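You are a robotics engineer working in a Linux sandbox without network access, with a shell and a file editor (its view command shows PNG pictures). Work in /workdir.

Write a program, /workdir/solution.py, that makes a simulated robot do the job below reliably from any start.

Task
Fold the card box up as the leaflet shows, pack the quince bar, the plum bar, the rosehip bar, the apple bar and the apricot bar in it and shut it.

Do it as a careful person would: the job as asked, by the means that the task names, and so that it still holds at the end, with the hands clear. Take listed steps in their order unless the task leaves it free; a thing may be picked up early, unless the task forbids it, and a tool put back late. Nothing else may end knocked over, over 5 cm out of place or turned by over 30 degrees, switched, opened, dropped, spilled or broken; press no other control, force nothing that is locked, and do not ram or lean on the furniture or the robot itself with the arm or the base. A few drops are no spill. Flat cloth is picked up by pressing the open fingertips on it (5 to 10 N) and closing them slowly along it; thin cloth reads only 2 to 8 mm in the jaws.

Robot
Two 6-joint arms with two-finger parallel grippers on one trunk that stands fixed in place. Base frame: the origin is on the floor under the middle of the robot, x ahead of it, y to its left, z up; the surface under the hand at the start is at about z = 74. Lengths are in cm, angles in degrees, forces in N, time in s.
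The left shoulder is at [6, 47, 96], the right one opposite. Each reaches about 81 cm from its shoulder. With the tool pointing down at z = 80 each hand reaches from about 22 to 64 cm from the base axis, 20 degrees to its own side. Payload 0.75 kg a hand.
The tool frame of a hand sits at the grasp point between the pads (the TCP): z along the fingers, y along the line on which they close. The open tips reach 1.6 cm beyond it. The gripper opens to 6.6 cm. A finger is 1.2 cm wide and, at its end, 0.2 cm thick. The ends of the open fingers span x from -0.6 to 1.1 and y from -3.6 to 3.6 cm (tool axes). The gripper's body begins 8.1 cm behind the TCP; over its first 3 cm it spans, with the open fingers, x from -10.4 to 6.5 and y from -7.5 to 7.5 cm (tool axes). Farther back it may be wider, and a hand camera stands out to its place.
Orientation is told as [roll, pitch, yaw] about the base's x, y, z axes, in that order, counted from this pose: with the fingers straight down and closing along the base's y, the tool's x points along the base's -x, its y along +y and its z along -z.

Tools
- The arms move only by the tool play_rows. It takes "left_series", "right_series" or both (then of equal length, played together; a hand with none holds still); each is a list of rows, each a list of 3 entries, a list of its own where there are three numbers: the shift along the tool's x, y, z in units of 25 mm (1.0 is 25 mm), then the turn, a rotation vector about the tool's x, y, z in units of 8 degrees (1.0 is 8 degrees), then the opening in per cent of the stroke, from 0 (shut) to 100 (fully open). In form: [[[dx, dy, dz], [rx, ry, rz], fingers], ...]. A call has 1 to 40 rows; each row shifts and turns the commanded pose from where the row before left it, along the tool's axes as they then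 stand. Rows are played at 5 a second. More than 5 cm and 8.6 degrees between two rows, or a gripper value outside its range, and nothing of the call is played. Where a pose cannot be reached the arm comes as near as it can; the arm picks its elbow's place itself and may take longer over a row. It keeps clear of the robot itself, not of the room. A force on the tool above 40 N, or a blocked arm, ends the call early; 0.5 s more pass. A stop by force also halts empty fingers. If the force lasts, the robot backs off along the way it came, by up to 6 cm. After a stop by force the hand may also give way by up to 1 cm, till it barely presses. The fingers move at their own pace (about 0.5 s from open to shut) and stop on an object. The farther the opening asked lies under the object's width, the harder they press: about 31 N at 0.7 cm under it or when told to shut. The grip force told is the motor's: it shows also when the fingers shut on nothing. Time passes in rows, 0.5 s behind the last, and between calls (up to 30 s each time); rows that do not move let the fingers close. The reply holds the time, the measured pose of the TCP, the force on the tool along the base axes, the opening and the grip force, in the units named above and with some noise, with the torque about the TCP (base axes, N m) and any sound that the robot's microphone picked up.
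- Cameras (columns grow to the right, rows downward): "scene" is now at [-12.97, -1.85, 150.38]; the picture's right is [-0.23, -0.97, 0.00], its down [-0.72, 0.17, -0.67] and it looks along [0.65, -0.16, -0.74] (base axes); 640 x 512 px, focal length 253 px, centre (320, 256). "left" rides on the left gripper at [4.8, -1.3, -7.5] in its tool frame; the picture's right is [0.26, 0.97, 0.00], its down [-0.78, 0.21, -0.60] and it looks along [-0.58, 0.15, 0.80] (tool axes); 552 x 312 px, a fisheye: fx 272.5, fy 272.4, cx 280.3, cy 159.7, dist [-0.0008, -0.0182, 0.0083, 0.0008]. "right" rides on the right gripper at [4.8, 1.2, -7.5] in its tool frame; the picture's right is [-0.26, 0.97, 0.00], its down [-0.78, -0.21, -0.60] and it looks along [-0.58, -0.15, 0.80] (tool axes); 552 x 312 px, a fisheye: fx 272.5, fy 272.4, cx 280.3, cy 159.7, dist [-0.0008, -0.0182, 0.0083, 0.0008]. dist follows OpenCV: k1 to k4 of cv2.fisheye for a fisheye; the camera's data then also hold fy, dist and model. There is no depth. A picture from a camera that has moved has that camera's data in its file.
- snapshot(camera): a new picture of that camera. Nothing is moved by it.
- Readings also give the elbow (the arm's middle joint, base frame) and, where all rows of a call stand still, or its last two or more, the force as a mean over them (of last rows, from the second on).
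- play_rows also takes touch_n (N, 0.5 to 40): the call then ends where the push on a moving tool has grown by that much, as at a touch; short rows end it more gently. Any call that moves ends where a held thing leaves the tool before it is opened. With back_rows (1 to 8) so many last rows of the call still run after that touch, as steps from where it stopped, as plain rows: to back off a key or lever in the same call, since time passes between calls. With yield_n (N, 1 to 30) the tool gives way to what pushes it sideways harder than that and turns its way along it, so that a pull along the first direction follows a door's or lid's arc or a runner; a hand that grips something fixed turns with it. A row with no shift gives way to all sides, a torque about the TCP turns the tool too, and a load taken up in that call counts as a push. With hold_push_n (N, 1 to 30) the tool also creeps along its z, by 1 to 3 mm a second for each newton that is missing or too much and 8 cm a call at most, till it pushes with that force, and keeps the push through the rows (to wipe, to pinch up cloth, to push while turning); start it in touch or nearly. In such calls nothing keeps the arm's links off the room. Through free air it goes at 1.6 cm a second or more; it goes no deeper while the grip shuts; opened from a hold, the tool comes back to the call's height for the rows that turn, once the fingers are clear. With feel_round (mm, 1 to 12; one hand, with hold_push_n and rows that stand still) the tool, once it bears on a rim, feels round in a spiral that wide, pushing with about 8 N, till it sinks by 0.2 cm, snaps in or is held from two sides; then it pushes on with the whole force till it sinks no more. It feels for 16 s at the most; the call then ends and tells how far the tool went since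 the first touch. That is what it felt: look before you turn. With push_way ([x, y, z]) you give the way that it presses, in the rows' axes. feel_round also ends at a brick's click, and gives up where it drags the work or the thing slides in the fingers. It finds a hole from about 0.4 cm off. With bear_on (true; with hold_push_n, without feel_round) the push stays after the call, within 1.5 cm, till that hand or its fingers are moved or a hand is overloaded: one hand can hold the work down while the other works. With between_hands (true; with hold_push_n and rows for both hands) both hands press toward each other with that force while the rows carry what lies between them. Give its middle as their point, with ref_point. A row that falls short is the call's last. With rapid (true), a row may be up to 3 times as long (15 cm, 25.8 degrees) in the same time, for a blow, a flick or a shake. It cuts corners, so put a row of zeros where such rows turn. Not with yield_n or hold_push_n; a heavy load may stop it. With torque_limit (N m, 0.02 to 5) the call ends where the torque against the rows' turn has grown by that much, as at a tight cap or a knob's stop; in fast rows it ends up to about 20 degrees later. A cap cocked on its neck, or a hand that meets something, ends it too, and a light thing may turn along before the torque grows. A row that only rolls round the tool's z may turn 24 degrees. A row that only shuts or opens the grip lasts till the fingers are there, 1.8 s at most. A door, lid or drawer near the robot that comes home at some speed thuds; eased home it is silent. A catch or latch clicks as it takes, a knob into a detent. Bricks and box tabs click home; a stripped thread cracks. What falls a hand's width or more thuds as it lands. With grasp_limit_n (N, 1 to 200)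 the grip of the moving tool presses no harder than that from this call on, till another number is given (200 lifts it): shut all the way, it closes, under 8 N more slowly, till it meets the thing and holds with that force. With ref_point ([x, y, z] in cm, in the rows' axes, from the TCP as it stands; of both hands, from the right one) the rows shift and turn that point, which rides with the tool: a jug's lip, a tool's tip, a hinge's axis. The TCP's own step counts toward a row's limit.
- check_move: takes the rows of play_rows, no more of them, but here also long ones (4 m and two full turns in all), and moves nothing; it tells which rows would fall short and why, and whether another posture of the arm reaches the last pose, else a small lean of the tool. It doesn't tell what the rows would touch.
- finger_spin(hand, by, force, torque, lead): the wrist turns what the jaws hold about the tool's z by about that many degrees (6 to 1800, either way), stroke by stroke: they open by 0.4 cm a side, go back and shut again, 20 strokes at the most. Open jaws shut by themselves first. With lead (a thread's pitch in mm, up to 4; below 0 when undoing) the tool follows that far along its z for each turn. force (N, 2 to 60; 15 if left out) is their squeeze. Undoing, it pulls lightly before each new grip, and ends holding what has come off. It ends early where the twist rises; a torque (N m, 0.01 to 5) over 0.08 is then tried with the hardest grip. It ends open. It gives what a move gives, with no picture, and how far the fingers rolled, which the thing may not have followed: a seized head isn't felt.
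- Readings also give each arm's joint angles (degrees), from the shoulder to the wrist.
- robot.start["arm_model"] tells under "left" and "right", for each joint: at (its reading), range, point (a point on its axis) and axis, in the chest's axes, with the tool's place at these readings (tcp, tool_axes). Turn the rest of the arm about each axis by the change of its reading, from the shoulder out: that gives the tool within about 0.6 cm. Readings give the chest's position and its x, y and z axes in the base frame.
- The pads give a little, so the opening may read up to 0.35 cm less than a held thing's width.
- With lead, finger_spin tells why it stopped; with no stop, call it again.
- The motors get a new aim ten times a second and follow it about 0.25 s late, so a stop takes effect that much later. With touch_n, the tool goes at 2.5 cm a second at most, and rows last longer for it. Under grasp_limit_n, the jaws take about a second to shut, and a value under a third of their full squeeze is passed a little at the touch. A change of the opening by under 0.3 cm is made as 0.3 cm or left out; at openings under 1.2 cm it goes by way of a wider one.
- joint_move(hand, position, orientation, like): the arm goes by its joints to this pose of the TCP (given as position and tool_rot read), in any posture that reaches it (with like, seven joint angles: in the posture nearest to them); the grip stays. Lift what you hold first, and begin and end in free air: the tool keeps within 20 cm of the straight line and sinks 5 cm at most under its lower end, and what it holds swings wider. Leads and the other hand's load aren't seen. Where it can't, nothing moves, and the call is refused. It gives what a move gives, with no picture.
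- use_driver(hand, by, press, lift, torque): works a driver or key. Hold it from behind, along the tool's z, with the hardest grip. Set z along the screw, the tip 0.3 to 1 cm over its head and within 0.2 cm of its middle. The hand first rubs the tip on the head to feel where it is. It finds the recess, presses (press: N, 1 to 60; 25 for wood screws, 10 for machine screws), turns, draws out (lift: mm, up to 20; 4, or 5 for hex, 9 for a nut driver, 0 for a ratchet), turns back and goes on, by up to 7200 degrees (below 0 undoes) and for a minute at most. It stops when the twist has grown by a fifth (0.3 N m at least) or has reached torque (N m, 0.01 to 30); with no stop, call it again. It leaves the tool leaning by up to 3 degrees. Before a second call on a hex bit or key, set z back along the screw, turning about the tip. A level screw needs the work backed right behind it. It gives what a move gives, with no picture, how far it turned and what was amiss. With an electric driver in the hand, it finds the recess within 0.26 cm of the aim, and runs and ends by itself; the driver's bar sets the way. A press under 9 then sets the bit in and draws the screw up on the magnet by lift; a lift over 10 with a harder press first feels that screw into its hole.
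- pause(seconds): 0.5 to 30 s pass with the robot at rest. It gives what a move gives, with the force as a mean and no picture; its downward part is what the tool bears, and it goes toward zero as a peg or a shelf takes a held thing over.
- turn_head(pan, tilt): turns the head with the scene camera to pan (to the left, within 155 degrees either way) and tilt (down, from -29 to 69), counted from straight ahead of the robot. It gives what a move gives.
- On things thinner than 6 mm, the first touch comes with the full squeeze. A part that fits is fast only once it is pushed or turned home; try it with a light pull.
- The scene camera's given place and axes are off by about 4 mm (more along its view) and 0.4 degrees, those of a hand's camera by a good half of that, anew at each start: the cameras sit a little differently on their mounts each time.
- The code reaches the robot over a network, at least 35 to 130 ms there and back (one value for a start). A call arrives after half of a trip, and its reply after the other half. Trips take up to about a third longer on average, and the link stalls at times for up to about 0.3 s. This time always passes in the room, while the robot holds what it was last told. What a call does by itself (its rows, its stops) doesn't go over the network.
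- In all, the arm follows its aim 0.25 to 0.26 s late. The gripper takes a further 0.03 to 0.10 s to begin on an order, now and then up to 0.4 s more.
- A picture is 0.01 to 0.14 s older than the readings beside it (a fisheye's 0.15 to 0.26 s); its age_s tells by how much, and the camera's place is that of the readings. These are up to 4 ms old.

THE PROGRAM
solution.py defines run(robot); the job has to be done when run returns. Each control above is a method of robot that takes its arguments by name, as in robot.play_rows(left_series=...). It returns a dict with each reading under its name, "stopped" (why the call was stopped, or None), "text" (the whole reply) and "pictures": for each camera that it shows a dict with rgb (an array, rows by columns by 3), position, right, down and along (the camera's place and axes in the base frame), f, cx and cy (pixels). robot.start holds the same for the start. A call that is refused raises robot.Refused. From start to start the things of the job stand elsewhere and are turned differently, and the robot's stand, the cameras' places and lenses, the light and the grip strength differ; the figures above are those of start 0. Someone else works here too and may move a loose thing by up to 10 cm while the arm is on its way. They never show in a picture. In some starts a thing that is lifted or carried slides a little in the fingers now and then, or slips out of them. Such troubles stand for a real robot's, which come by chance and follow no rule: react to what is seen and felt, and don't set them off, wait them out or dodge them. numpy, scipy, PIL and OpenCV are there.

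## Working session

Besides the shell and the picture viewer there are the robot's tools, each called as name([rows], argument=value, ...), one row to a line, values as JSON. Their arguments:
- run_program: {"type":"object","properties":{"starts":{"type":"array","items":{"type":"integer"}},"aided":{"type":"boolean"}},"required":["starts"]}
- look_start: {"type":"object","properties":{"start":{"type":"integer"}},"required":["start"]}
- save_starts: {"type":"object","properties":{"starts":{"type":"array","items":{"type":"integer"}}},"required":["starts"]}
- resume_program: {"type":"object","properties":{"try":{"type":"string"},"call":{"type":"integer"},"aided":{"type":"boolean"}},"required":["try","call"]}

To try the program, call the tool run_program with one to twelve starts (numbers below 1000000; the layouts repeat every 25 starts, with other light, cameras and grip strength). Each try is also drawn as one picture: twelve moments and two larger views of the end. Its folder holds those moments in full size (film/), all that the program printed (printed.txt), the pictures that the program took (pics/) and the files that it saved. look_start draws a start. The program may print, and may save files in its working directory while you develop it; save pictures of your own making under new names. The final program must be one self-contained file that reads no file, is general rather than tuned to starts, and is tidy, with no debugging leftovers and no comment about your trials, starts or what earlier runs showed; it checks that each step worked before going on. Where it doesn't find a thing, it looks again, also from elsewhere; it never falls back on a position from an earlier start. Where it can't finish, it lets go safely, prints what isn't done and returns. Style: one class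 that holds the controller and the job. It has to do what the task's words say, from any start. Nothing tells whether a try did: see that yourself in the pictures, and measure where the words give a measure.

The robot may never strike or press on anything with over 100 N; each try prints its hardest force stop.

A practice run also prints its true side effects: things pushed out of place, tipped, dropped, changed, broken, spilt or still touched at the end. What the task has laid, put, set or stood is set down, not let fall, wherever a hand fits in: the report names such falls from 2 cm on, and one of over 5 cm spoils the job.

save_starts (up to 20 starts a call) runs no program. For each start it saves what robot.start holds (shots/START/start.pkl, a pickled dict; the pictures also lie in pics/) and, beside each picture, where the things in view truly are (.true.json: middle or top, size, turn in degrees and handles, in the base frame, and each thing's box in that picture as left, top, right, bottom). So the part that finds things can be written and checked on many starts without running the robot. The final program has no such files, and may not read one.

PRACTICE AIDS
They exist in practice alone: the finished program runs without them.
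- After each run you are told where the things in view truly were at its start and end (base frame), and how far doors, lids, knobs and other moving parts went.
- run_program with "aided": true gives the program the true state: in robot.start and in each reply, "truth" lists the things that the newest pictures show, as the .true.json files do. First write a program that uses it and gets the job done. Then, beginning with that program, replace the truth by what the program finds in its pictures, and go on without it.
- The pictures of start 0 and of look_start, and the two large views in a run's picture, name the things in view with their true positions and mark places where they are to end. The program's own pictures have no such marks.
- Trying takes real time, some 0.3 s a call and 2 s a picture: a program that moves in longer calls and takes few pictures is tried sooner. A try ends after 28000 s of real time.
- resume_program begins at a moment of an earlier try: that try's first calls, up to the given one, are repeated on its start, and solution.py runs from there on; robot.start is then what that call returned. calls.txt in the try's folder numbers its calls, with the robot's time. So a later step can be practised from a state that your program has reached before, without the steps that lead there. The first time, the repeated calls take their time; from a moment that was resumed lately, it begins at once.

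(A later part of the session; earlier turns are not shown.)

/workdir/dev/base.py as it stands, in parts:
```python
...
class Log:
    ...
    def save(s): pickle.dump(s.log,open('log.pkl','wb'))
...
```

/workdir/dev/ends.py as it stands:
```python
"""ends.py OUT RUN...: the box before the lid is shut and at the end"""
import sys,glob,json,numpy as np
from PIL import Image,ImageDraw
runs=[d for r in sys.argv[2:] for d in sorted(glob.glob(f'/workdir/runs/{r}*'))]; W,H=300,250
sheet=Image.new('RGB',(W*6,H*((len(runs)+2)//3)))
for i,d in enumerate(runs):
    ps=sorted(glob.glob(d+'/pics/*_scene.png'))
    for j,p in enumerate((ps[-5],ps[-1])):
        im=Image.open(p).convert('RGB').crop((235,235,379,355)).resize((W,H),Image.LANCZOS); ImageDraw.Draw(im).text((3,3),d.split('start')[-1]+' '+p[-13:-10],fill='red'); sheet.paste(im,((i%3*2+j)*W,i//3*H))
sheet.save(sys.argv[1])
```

View /tmp/ends.png

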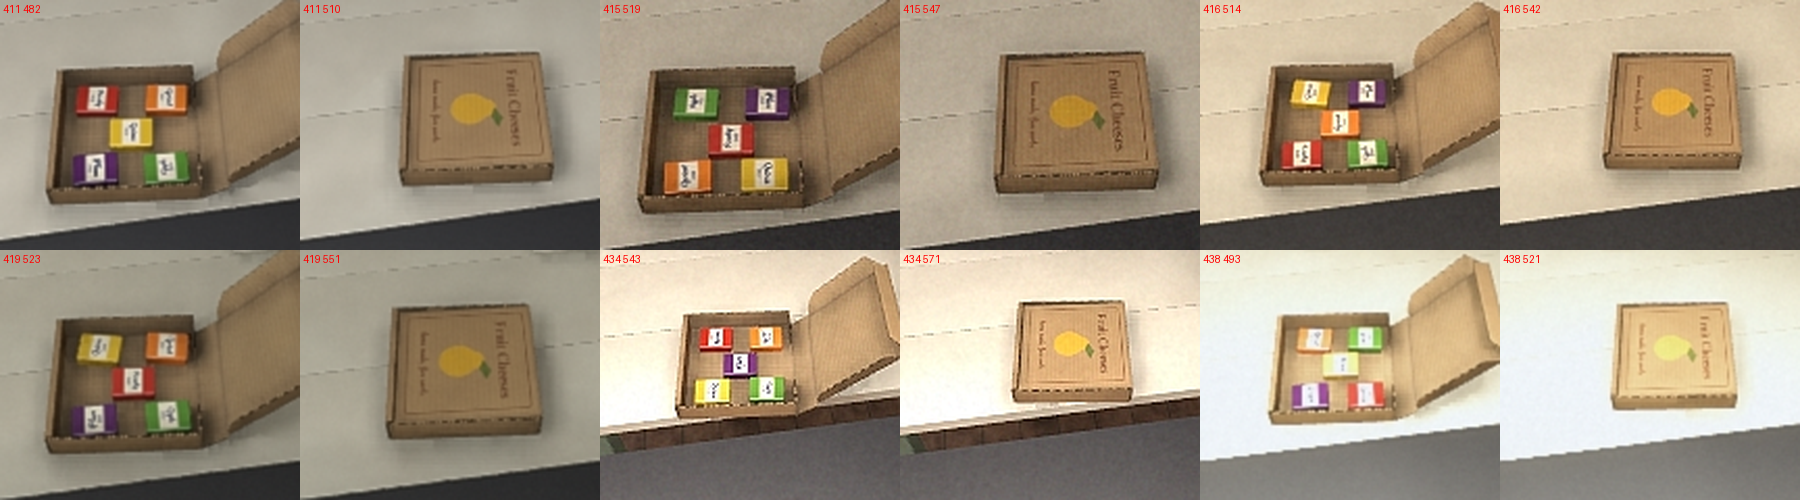

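run_program(starts=[425,439,443,420,423,424])

```text
start 425: the program ran to its end; ended at 954 s after 479 calls; force stops 0; side effects: none; picture: runs/090_start425/film.png
truly, at the start (base frame, cm): card box middle [47.4, -21.2, 74.1], turned 168.0 degrees; quince bar middle [35.8, 7.6, 74.9], turned 151.0 degrees; card box inside top [47.4, -21.4, 74.3], turned 168.0 degrees; plum bar middle [47.7, 9.8, 74.9], turned -104.0 degrees; rosehip bar middle [33.4, 19.8, 74.9], turned -144.0 degrees; apple bar middle [51.9, 27.9, 74.9], turned -105.0 degrees; apricot bar middle [38.4, 29.1, 74.9], turned 132.0 degrees; card box right side middle [36.4, -18.9, 74.1], turned to 0.0 degrees (shut 90.0, open 0.0); card box right front ear middle [38.9, -7.3, 74.1], turned to 0.0 degrees (shut 90.0, open 0.0); card box right back ear middle [34.1, -30.4, 74.1], turned to 0.0 degrees (shut 90.0, open 0.0); card box front wall middle [49.8, -9.7, 74.1], turned to -0.0 degrees (shut 90.0, open 0.0); card box wall top middle [50.3, -7.4, 74.1], turned to 0.0 degrees (shut 90.0, open 0.0); card box inner wall middle [50.7, -5.1, 74.1], turned to 0.0 degrees (shut 90.0, open 0.0); card box back wall middle [45.0, -32.7, 74.1], turned to -0.0 degrees (shut 90.0, open 0.0); card box left side middle [58.4, -23.5, 74.1], turned to 0.0 degrees (shut 90.0, open 0.0); card box right lid wing middle [32.6, -41.9, 74.1], turned to 0.0 degrees (shut 90.0, open 0.0)
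truly, at the end (base frame, cm): card box middle [37.6, -6.9, 74.1], turned 174.0 degrees; card box inside top [37.6, -7.1, 74.3], turned 174.0 degrees; plum bar middle [42.6, -12.7, 75.2], turned -10.0 degrees; rosehip bar middle [37.7, -7.1, 75.2], turned -6.0 degrees; apricot bar middle [44.1, -3.1, 75.2], turned -7.0 degrees; card box back wall middle [36.6, -16.5, 76.2], turned to 90.4 degrees (shut 90.0, open 0.0); card box left back ear middle [43.4, -16.9, 76.2], turned to 89.7 degrees (shut 90.0, open 0.0); card box lid middle [37.5, -7.4, 77.9], turned to 91.9 degrees (shut 90.0, open 0.0); card box right lid wing middle [28.8, -6.3, 76.3], turned to 87.3 degrees (shut 90.0, open 0.0); card box wall top middle [38.6, 2.4, 78.3], turned to 80.6 degrees (shut 90.0, open 0.0); card box left lid wing middle [46.3, -8.1, 76.3], turned to 87.3 degrees (shut 90.0, open 0.0); card box right side middle [28.5, -6.0, 76.2], turned to 89.2 degrees (shut 90.0, open 0.0); card box left side middle [46.7, -7.9, 76.2], turned to 89.2 degrees (shut 90.0, open 0.0); card box front wall middle [38.6, 2.7, 76.2], turned to 89.4 degrees (shut 90.0, open 0.0); card box inner wall middle [38.5, 2.0, 76.3], turned to 98.3 degrees (shut 90.0, open 0.0); card box lid flap middle [38.5, 1.3, 76.0], turned to 100.7 degrees (shut 90.0, open 0.0)
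truly, parts that move: card box right side turns from 90 (shut) to 0 (open) degrees: 0 at the start, 0 to 145.9 on the way, 89.2 at the end; card box right front ear turns from 90 (shut) to 0 (open) degrees: 0 at the start, -23 to 153.2 on the way, 89.5 at the end; card box right back ear turns from 90 (shut) to 0 (open) degrees: 0 at the start, -23.4 to 151.9 on the way, 89.7 at the end; card box front wall turns from 90 (shut) to 0 (open) degrees: -0 at the start, -16.5 to 90.9 on the way, 89.4 at the end; card box wall top turns from 90 (shut) to 0 (open) degrees: 0 at the start, 0 to 97.9 on the way, 80.6 at the end; card box inner wall turns from 90 (shut) to 0 (open) degrees: 0 at the start, 0 to 108.3 on the way, 98.3 at the end; card box back wall turns from 90 (shut) to 0 (open) degrees: -0 at the start, -1.1 to 90.6 on the way, 90.4 at the end; card box left side turns from 90 (shut) to 0 (open) degrees: 0 at the start, 0 to 143.9 on the way, 89.2 at the end
The box is folded, packed and shut.

start 439: the program ran to its end; ended at 1054 s after 510 calls; force stops 0; side effects: none; picture: runs/090_start439/film.png
truly, at the start (base frame, cm): card box middle [51.1, -21.3, 74.1], turned 173.0 degrees; quince bar middle [34.6, 9.0, 74.9], turned -85.0 degrees; card box inside top [51.1, -21.4, 74.3], turned 173.0 degrees; plum bar middle [30.3, -6.6, 74.9], turned 31.0 degrees; rosehip bar middle [37.1, 1.9, 74.9], turned -95.0 degrees; apple bar middle [41.2, 20.5, 74.9], turned 74.0 degrees; apricot bar middle [46.0, 4.0, 74.9], turned 70.0 degrees; card box right back ear middle [38.6, -31.5, 74.1], turned to 0.0 degrees (shut 90.0, open 0.0); card box right side middle [40.0, -19.9, 74.1], turned to 0.0 degrees (shut 90.0, open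 0.0); card box back wall middle [49.7, -32.9, 74.1], turned to -0.0 degrees (shut 90.0, open 0.0); card box right lid wing middle [38.2, -43.1, 74.1], turned to 0.0 degrees (shut 90.0, open 0.0); card box lid middle [48.4, -44.0, 74.1], turned to 0.0 degrees (shut 90.0, open 0.0); card box right front ear middle [41.4, -8.1, 74.1], turned to 0.0 degrees (shut 90.0, open 0.0); card box left back ear middle [60.8, -34.1, 74.1], turned to 0.0 degrees (shut 90.0, open 0.0); card box front wall middle [52.5, -9.6, 74.1], turned to -0.0 degrees (shut 90.0, open 0.0); card box left side middle [62.3, -22.6, 74.1], turned to 0.0 degrees (shut 90.0, open 0.0)
truly, at the end (base frame, cm): card box middle [35.9, -6.8, 74.1], turned 172.0 degrees; card box inside top [35.8, -7.0, 74.3], turned 172.0 degrees; rosehip bar middle [30.9, -2.7, 75.2], turned -2.0 degrees; apple bar middle [35.1, -8.3, 75.2], turned 172.0 degrees; card box back wall middle [34.5, -16.4, 76.2], turned to 90.4 degrees (shut 90.0, open 0.0); card box lid middle [35.8, -7.3, 77.9], turned to 91.8 degrees (shut 90.0, open 0.0); card box wall top middle [37.1, 2.4, 78.3], turned to 79.8 degrees (shut 90.0, open 0.0); iron ring weight middle [32.0, 73.2, 75.3], turned -90.0 degrees; card box left lid wing middle [44.5, -8.3, 76.3], turned to 87.3 degrees (shut 90.0, open 0.0); card box front wall middle [37.2, 2.8, 76.2], turned to 89.4 degrees (shut 90.0, open 0.0); card box left side middle [44.9, -8.1, 76.2], turned to 89.2 degrees (shut 90.0, open 0.0); card box right lid wing middle [27.1, -5.9, 76.3], turned to 87.3 degrees (shut 90.0, open 0.0); card box inner wall middle [37.1, 2.1, 76.4], turned to 99.0 degrees (shut 90.0, open 0.0); card box right side middle [26.8, -5.6, 76.2], turned to 89.2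 degrees (shut 90.0, open 0.0)
truly, parts that move: card box right back ear turns from 90 (shut) to 0 (open) degrees: 0 at the start, -33.2 to 152.4 on the way, 89.8 at the end; card box right side turns from 90 (shut) to 0 (open) degrees: 0 at the start, 0 to 147.9 on the way, 89.2 at the end; card box back wall turns from 90 (shut) to 0 (open) degrees: -0 at the start, -1.2 to 90.6 on the way, 90.4 at the end; card box right lid wing turns from 90 (shut) to 0 (open) degrees: 0 at the start, 0 to 126.2 on the way, 87.3 at the end; card box lid turns from 90 (shut) to 0 (open) degrees: 0 at the start, -1.1 to 91.8 on the way, 91.8 at the end; card box right front ear turns from 90 (shut) to 0 (open) degrees: 0 at the start, -33.2 to 152.8 on the way, 89.5 at the end; card box left back ear turns from 90 (shut) to 0 (open) degrees: 0 at the start, -18.5 to 151.4 on the way, 89.8 at the end; card box front wall turns from 90 (shut) to 0 (open) degrees: -0 at the start, -13.9 to 91 on the way, 89.4 at the end
The box is folded, packed and shut.

start 443: the program ran to its end; ended at 989 s after 501 calls; force stops 0; side effects: none; picture: runs/090_start443/film.png
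truly, at the start (base frame, cm): card box middle [38.7, -26.9, 74.1], turned 152.0 degrees; quince bar middle [31.6, 13.6, 74.9], turned -121.0 degrees; card box inside top [38.6, -27.1, 74.3], turned 152.0 degrees; plum bar middle [43.0, 19.7, 74.9], turned -18.0 degrees; rosehip bar middle [33.9, -3.6, 74.9], turned 101.0 degrees; apple bar middle [41.7, 7.8, 74.9], turned 43.0 degrees; apricot bar middle [53.3, 1.7, 74.9], turned -10.0 degrees; card box left side middle [48.6, -32.2, 74.1], turned to 0.0 degrees (shut 90.0, open 0.0); card box right side middle [28.8, -21.7, 74.1], turned to 0.0 degrees (shut 90.0, open 0.0); card box back wall middle [33.2, -37.3, 74.1], turned to -0.0 degrees (shut 90.0, open 0.0); card box front wall middle [44.2, -16.5, 74.1], turned to -0.0 degrees (shut 90.0, open 0.0); card box wall top middle [45.3, -14.4, 74.1], turned to 0.0 degrees (shut 90.0, open 0.0); card box left back ear middle [43.1, -42.4, 74.1], turned to 0.0 degrees (shut 90.0, open 0.0); card box left front ear middle [54.1, -21.6, 74.1], turned to 0.0 degrees (shut 90.0, open 0.0); card box right back ear middle [23.3, -32.0, 74.1], turned to 0.0 degrees (shut 90.0, open 0.0); card box inner wall middle [46.4, -12.4, 74.1], turned to 0.0 degrees (shut 90.0, open 0.0)
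truly, at the end (base frame, cm): card box middle [35.6, -7.2, 74.1], turned 172.0 degrees; card box inside top [35.6, -7.3, 74.3], turned 172.0 degrees; apricot bar middle [35.8, -7.7, 75.2], turned 172.0 degrees; card box back wall middle [34.3, -16.7, 76.2], turned to 90.4 degrees (shut 90.0, open 0.0); leaflet middle [69.1, -37.0, 87.3], turned -91.0 degrees; card box lid middle [35.5, -7.6, 77.9], turned to 91.8 degrees (shut 90.0, open 0.0); card box wall top middle [36.8, 2.1, 78.3], turned to 80.8 degrees (shut 90.0, open 0.0); card box left lid wing middle [44.3, -8.6, 76.3], turned to 87.3 degrees (shut 90.0, open 0.0); card box left side middle [44.7, -8.4, 76.2], turned to 89.2 degrees (shut 90.0, open 0.0); card box right lid wing middle [26.9, -6.3, 76.3], turned to 87.3 degrees (shut 90.0, open 0.0); card box front wall middle [36.9, 2.4, 76.2], turned to 89.4 degrees (shut 90.0, open 0.0); iron ring weight middle [32.0, 73.2, 75.3], turned -90.0 degrees; card box right side middle [26.5, -6.0, 76.2], turned to 89.2 degrees (shut 90.0, open 0.0); card box inner wall middle [36.8, 1.7, 76.3], turned to 98.0 degrees (shut 90.0, open 0.0)
truly, parts that move: card box left side turns from 90 (shut) to 0 (open) degrees: 0 at the start, 0 to 142.7 on the way, 89.2 at the end; card box right side turns from 90 (shut) to 0 (open) degrees: 0 at the start, 0 to 147.9 on the way, 89.2 at the end; card box back wall turns from 90 (shut) to 0 (open) degrees: -0 at the start, -1.4 to 90.6 on the way, 90.4 at the end; card box front wall turns from 90 (shut) to 0 (open) degrees: -0 at the start, -14.4 to 91.2 on the way, 89.4 at the end; card box wall top turns from 90 (shut) to 0 (open) degrees: 0 at the start, 0 to 98 on the way, 80.8 at the end; card box left back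 ear turns from 90 (shut) to 0 (open) degrees: 0 at the start, -19 to 152.3 on the way, 89.8 at the end; card box left front ear turns from 90 (shut) to 0 (open) degrees: 0 at the start, -20.9 to 152.8 on the way, 89.5 at the end; card box right back ear turns from 90 (shut) to 0 (open) degrees: 0 at the start, -27.8 to 152.8 on the way, 89.8 at the end
The box is folded, packed and shut.

start 420: the program ran to its end; ended at 1015 s after 491 calls; force stops 0; side effects: none; picture: runs/090_start420/film.png
truly, at the start (base frame, cm): card box middle [35.3, -19.6, 74.1], turned -161.0 degrees; quince bar middle [39.7, 6.9, 74.9], turned -69.0 degrees; card box inside top [35.4, -19.8, 74.3], turned -161.0 degrees; plum bar middle [30.5, 12.5, 74.9], turned 90.0 degrees; rosehip bar middle [50.7, 25.9, 74.9], turned -147.0 degrees; apple bar middle [37.9, 26.9, 74.9], turned -97.0 degrees; apricot bar middle [51.4, -2.4, 74.9], turned -22.0 degrees; card box front wall middle [31.4, -8.5, 74.1], turned to -0.0 degrees (shut 90.0, open 0.0); card box wall top middle [30.7, -6.3, 74.1], turned to 0.0 degrees (shut 90.0, open 0.0); card box inner wall middle [29.9, -4.1, 74.1], turned to 0.0 degrees (shut 90.0, open 0.0); card box right front ear middle [20.8, -12.1, 74.1], turned to 0.0 degrees (shut 90.0, open 0.0); card box right side middle [24.7, -23.3, 74.1], turned to 0.0 degrees (shut 90.0, open 0.0); card box left front ear middle [42.0, -4.7, 74.1], turned to 0.0 degrees (shut 90.0, open 0.0); card box left side middle [45.9, -15.9, 74.1], turned to 0.0 degrees (shut 90.0, open 0.0); card box back wall middle [39.2, -30.7, 74.1], turned to -0.0 degrees (shut 90.0, open 0.0); card box right back ear middle [28.6, -34.3, 74.1], turned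 to 0.0 degrees (shut 90.0, open 0.0)
truly, at the end (base frame, cm): card box middle [35.9, -7.4, 74.1], turned 172.0 degrees; card box inside top [35.8, -7.5, 74.3], turned 172.0 degrees; apple bar middle [35.5, -8.1, 75.2], turned 172.0 degrees; apricot bar middle [31.3, -2.4, 75.2], turned 176.0 degrees; card box back wall middle [34.6, -16.9, 76.2], turned to 90.4 degrees (shut 90.0, open 0.0); card box lid middle [35.8, -7.8, 77.9], turned to 91.8 degrees (shut 90.0, open 0.0); card box wall top middle [37.1, 1.9, 78.3], turned to 79.4 degrees (shut 90.0, open 0.0); card box left lid wing middle [44.5, -8.8, 76.3], turned to 87.3 degrees (shut 90.0, open 0.0); card box right lid wing middle [27.1, -6.4, 76.3], turned to 87.3 degrees (shut 90.0, open 0.0); card box left side middle [45.0, -8.6, 76.2], turned to 89.2 degrees (shut 90.0, open 0.0); card box front wall middle [37.2, 2.2, 76.2], turned to 89.4 degrees (shut 90.0, open 0.0); card box right side middle [26.8, -6.1, 76.2], turned to 89.2 degrees (shut 90.0, open 0.0); card box inner wall middle [37.1, 1.5, 76.4], turned to 99.4 degrees (shut 90.0, open 0.0)
truly, parts that move: card box front wall turns from 90 (shut) to 0 (open) degrees: -0 at the start, -14.6 to 90.7 on the way, 89.4 at the end; card box wall top turns from 90 (shut) to 0 (open) degrees: 0 at the start, 0 to 98 on the way, 79.4 at the end; card box inner wall turns from 90 (shut) to 0 (open) degrees: 0 at the start, 0 to 110.6 on the way, 99.4 at the end; card box right front ear turns from 90 (shut) to 0 (open) degrees: 0 at the start, -27.9 to 152.1 on the way, 89.5 at the end; card box right side turns from 90 (shut) to 0 (open) degrees: 0 at the start, 0 to 148.1 on the way, 89.2 at the end; card box left front ear turns from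 90 (shut) to 0 (open) degrees: 0 at the start, -19.7 to 151.6 on the way, 89.5 at the end; card box left side turns from 90 (shut) to 0 (open) degrees: 0 at the start, 0 to 144.2 on the way, 89.2 at the end; card box back wall turns from 90 (shut) to 0 (open) degrees: -0 at the start, -0.6 to 90.6 on the way, 90.4 at the end
The box is folded, packed and shut.

start 423: the program ran to its end; ended at 952 s after 493 calls; force stops 0; side effects: none; picture: runs/090_start423/film.png
truly, at the start (base frame, cm): card box middle [49.5, -25.8, 74.1], turned 144.0 degrees; quince bar middle [49.4, 11.2, 74.9], turned -139.0 degrees; card box inside top [49.4, -26.0, 74.3], turned 144.0 degrees; plum bar middle [38.5, 5.1, 74.9], turned 168.0 degrees; rosehip bar middle [40.2, 12.5, 74.9], turned 92.0 degrees; apple bar middle [31.5, 20.0, 74.9], turned 152.0 degrees; apricot bar middle [54.7, -1.6, 74.9], turned -72.0 degrees; card box right side middle [40.5, -19.2, 74.1], turned to 0.0 degrees (shut 90.0, open 0.0); card box right back ear middle [33.6, -28.6, 74.1], turned to 0.0 degrees (shut 90.0, open 0.0); card box right front ear middle [47.6, -9.6, 74.1], turned to 0.0 degrees (shut 90.0, open 0.0); card box back wall middle [42.6, -35.3, 74.1], turned to -0.0 degrees (shut 90.0, open 0.0); card box right lid wing middle [27.5, -38.4, 74.1], turned to 0.0 degrees (shut 90.0, open 0.0); card box front wall middle [56.5, -16.4, 74.1], turned to -0.0 degrees (shut 90.0, open 0.0); card box wall top middle [57.9, -14.5, 74.1], turned to 0.0 degrees (shut 90.0, open 0.0); card box inner wall middle [59.3, -12.6, 74.1], turned to 0.0 degrees (shut 90.0, open 0.0); card box lid middle [35.9, -44.3, 74.1], turned to 0.0 degrees (shut 90.0, open 0.0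)
truly, at the end (base frame, cm): card box middle [35.8, -7.2, 74.1], turned 174.0 degrees; card box inside top [35.8, -7.3, 74.3], turned 174.0 degrees; apricot bar middle [35.8, -7.5, 75.2], turned 174.0 degrees; card box back wall middle [34.8, -16.8, 76.2], turned to 90.0 degrees (shut 90.0, open 0.0); card box lid middle [35.8, -7.7, 77.9], turned to 92.1 degrees (shut 90.0, open 0.0); card box wall top middle [36.8, 2.1, 78.3], turned to 82.3 degrees (shut 90.0, open 0.0); card box right lid wing middle [27.1, -6.5, 76.3], turned to 87.3 degrees (shut 90.0, open 0.0); card box right side middle [26.7, -6.2, 76.2], turned to 89.2 degrees (shut 90.0, open 0.0); card box front wall middle [36.8, 2.5, 76.2], turned to 89.3 degrees (shut 90.0, open 0.0); card box left side middle [44.9, -8.1, 76.2], turned to 89.2 degrees (shut 90.0, open 0.0); card box inner wall middle [36.7, 1.8, 76.3], turned to 96.6 degrees (shut 90.0, open 0.0)
truly, parts that move: card box right side turns from 90 (shut) to 0 (open) degrees: 0 at the start, 0 to 148.1 on the way, 89.2 at the end; card box right back ear turns from 90 (shut) to 0 (open) degrees: 0 at the start, -28.1 to 152.1 on the way, 89.5 at the end; card box right front ear turns from 90 (shut) to 0 (open) degrees: 0 at the start, -27.8 to 152.7 on the way, 89.5 at the end; card box back wall turns from 90 (shut) to 0 (open) degrees: -0 at the start, -1.9 to 90.6 on the way, 90 at the end; card box right lid wing turns from 90 (shut) to 0 (open) degrees: 0 at the start, 0 to 126 on the way, 87.3 at the end; card box front wall turns from 90 (shut) to 0 (open) degrees: -0 at the start, -16.4 to 90.9 on the way, 89.3 at the end; card box wall top turns from 90 (shut) to 0 (open) degrees: 0 at the start, 0 to 97.3 on the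 way, 82.3 at the end; card box inner wall turns from 90 (shut) to 0 (open) degrees: 0 at the start, 0 to 109.2 on the way, 96.6 at the end
The box is folded, packed and shut.

start 424: the program ran to its end; ended at 1075 s after 540 calls; force stops 0; side effects: none; picture: runs/090_start424/film.png
truly, at the start (base frame, cm): card box middle [37.8, -30.1, 74.1], turned 170.0 degrees; quince bar middle [36.8, 18.4, 74.9], turned 127.0 degrees; card box inside top [37.8, -30.2, 74.3], turned 170.0 degrees; plum bar middle [39.2, 9.2, 74.9], turned -72.0 degrees; rosehip bar middle [29.9, -1.6, 74.9], turned 168.0 degrees; apple bar middle [49.5, -1.2, 74.9], turned -62.0 degrees; apricot bar middle [54.2, 13.3, 74.9], turned 15.0 degrees; card box front wall middle [39.8, -18.5, 74.1], turned to -0.0 degrees (shut 90.0, open 0.0); card box wall top middle [40.2, -16.1, 74.1], turned to 0.0 degrees (shut 90.0, open 0.0); card box inner wall middle [40.6, -13.8, 74.1], turned to 0.0 degrees (shut 90.0, open 0.0); card box left front ear middle [50.8, -20.2, 74.1], turned to 0.0 degrees (shut 90.0, open 0.0); card box left side middle [48.9, -31.9, 74.1], turned to 0.0 degrees (shut 90.0, open 0.0); card box right front ear middle [28.8, -16.5, 74.1], turned to 0.0 degrees (shut 90.0, open 0.0); card box right side middle [26.8, -28.2, 74.1], turned to 0.0 degrees (shut 90.0, open 0.0); card box back wall middle [35.9, -41.6, 74.1], turned to -0.0 degrees (shut 90.0, open 0.0); card box left back ear middle [46.9, -43.4, 74.1], turned to 0.0 degrees (shut 90.0, open 0.0)
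truly, at the end (base frame, cm): card box middle [35.2, -7.4, 74.1], turned 174.0 degrees; card box inside top [35.2, -7.6, 74.3], turned 174.0 degrees; rosehip bar middle [41.2, -4.4, 75.2], turned -13.0 degrees; apple bar middle [35.1, -7.7, 75.2], turned 174.0 degrees; card box back wall middle [34.3, -17.0, 76.2], turned to 90.4 degrees (shut 90.0, open 0.0); card box lid middle [35.2, -7.9, 77.9], turned to 91.8 degrees (shut 90.0, open 0.0); card box wall top middle [36.1, 1.9, 78.3], turned to 81.2 degrees (shut 90.0, open 0.0); card box right lid wing middle [26.5, -6.8, 76.3], turned to 87.3 degrees (shut 90.0, open 0.0); iron ring weight middle [32.0, 73.2, 75.3], turned -90.0 degrees; card box right side middle [26.1, -6.5, 76.2], turned to 89.3 degrees (shut 90.0, open 0.0); card box left side middle [44.4, -8.3, 76.2], turned to 89.2 degrees (shut 90.0, open 0.0); card box front wall middle [36.2, 2.2, 76.2], turned to 89.3 degrees (shut 90.0, open 0.0); card box inner wall middle [36.1, 1.5, 76.3], turned to 97.7 degrees (shut 90.0, open 0.0)
truly, parts that move: card box front wall turns from 90 (shut) to 0 (open) degrees: -0 at the start, -15.8 to 90.8 on the way, 89.3 at the end; card box wall top turns from 90 (shut) to 0 (open) degrees: 0 at the start, -0.2 to 98.1 on the way, 81.2 at the end; card box inner wall turns from 90 (shut) to 0 (open) degrees: 0 at the start, 0 to 109.3 on the way, 97.7 at the end; card box left front ear turns from 90 (shut) to 0 (open) degrees: 0 at the start, -18.6 to 151.7 on the way, 89.5 at the end; card box left side turns from 90 (shut) to 0 (open) degrees: 0 at the start, 0 to 144.2 on the way, 89.2 at the end; card box right front ear turns from 90 (shut) to 0 (open) degrees: 0 at the start, -28 to 152 on the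 way, 89.5 at the end; card box right side turns from 90 (shut) to 0 (open) degrees: 0 at the start, 0 to 147.9 on the way, 89.3 at the end; card box back wall turns from 90 (shut) to 0 (open) degrees: -0 at the start, -1.7 to 90.6 on the way, 90.4 at the end
Trouble with the step 'fold the far front ear': the far front ear slipped from the fingers.
Trouble with the step 'pack the bars': a bar slipped from the fingers.
Trouble with the step 'pack the bars': a bar slipped from the fingers.
The box is folded, packed and shut.
```

```bash
cd /workdir; cmp solution.py /tmp/solution_087.py && echo same; for d in runs/08[789]_* runs/090_*; do cmp -s $d/solution.py solution.py || echo "differs $d"; done; grep -H Trouble runs/08[789]_*/printed.txt runs/090_*/printed.txt; grep -l 'folded, packed and shut' runs/08[789]_*/printed.txt runs/090_*/printed.txt | wc -l; grep -n -i 'truth\|open(\|pickle\|import os\|start [0-9]\|trial\|debug' solution.py; grep -c '^class ' solution.py; python3 dev/ends.py /tmp/ends.png 090
```

```text
same
runs/087_start417/printed.txt:Trouble with the step 'pack the bars': a bar slipped from the fingers.
runs/087_start421/printed.txt:Trouble with the step 'clear the work area': a bar slipped from the fingers.
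runs/088_start406/printed.txt:Trouble with the step 'pack the bars': a bar slipped from the fingers.
runs/088_start408/printed.txt:Trouble with the step 'clear the work area': a bar slipped from the fingers.
runs/088_start410/printed.txt:Trouble with the step 'clear the work area': a bar slipped from the fingers.
runs/089_start415/printed.txt:Trouble with the step 'clear the work area': a bar slipped from the fingers.
runs/090_start424/printed.txt:Trouble with the step 'fold the far front ear': the far front ear slipped from the fingers.
runs/090_start424/printed.txt:Trouble with the step 'pack the bars': a bar slipped from the fingers.
runs/090_start424/printed.txt:Trouble with the step 'pack the bars': a bar slipped from the fingers.
25
1
```

View /tmp/ends.png

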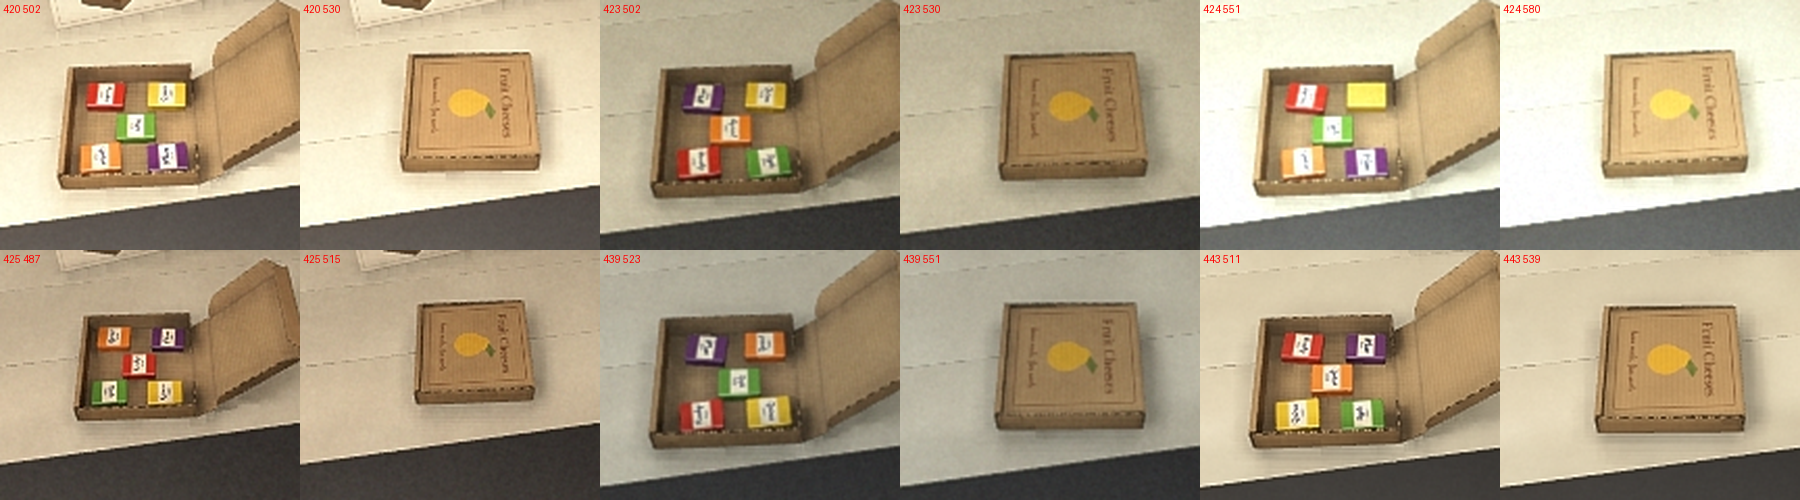

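```bash
cd /workdir; python3 - <<'E'
import glob
from PIL import Image,ImageDraw
ps=sorted(glob.glob('runs/090_start424/pics/*_scene.png'))[-24:-4]
sel=ps[1::2]; W,H=360,240
s=Image.new('RGB',(W*5,H*2))
for i,p in enumerate(sel):
    im=Image.open(p).convert('RGB').crop((160,225,355,355)).resize((W,H),Image.LANCZOS); ImageDraw.Draw(im).text((3,3),p[-13:-10],fill='red'); s.paste(im,(i%5*W,i//5*H))
s.save('/tmp/s424.png')
E
```

```text
(no output)
```

View /tmp/s424.png

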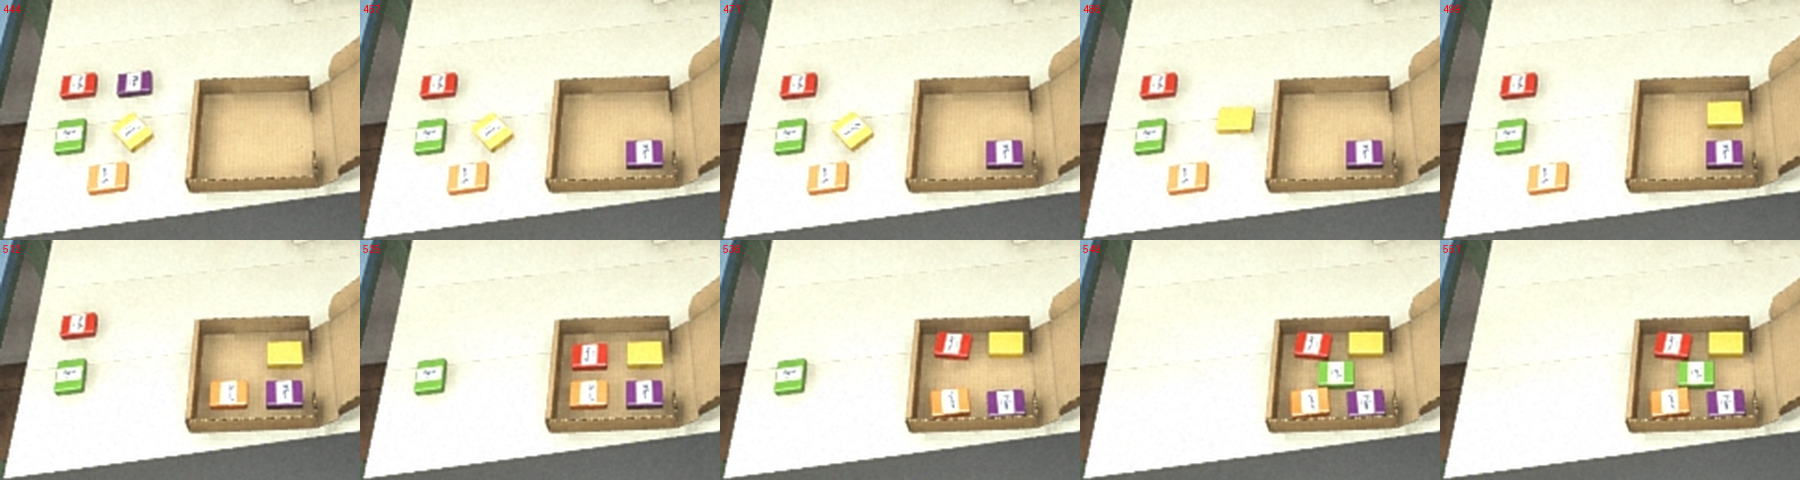

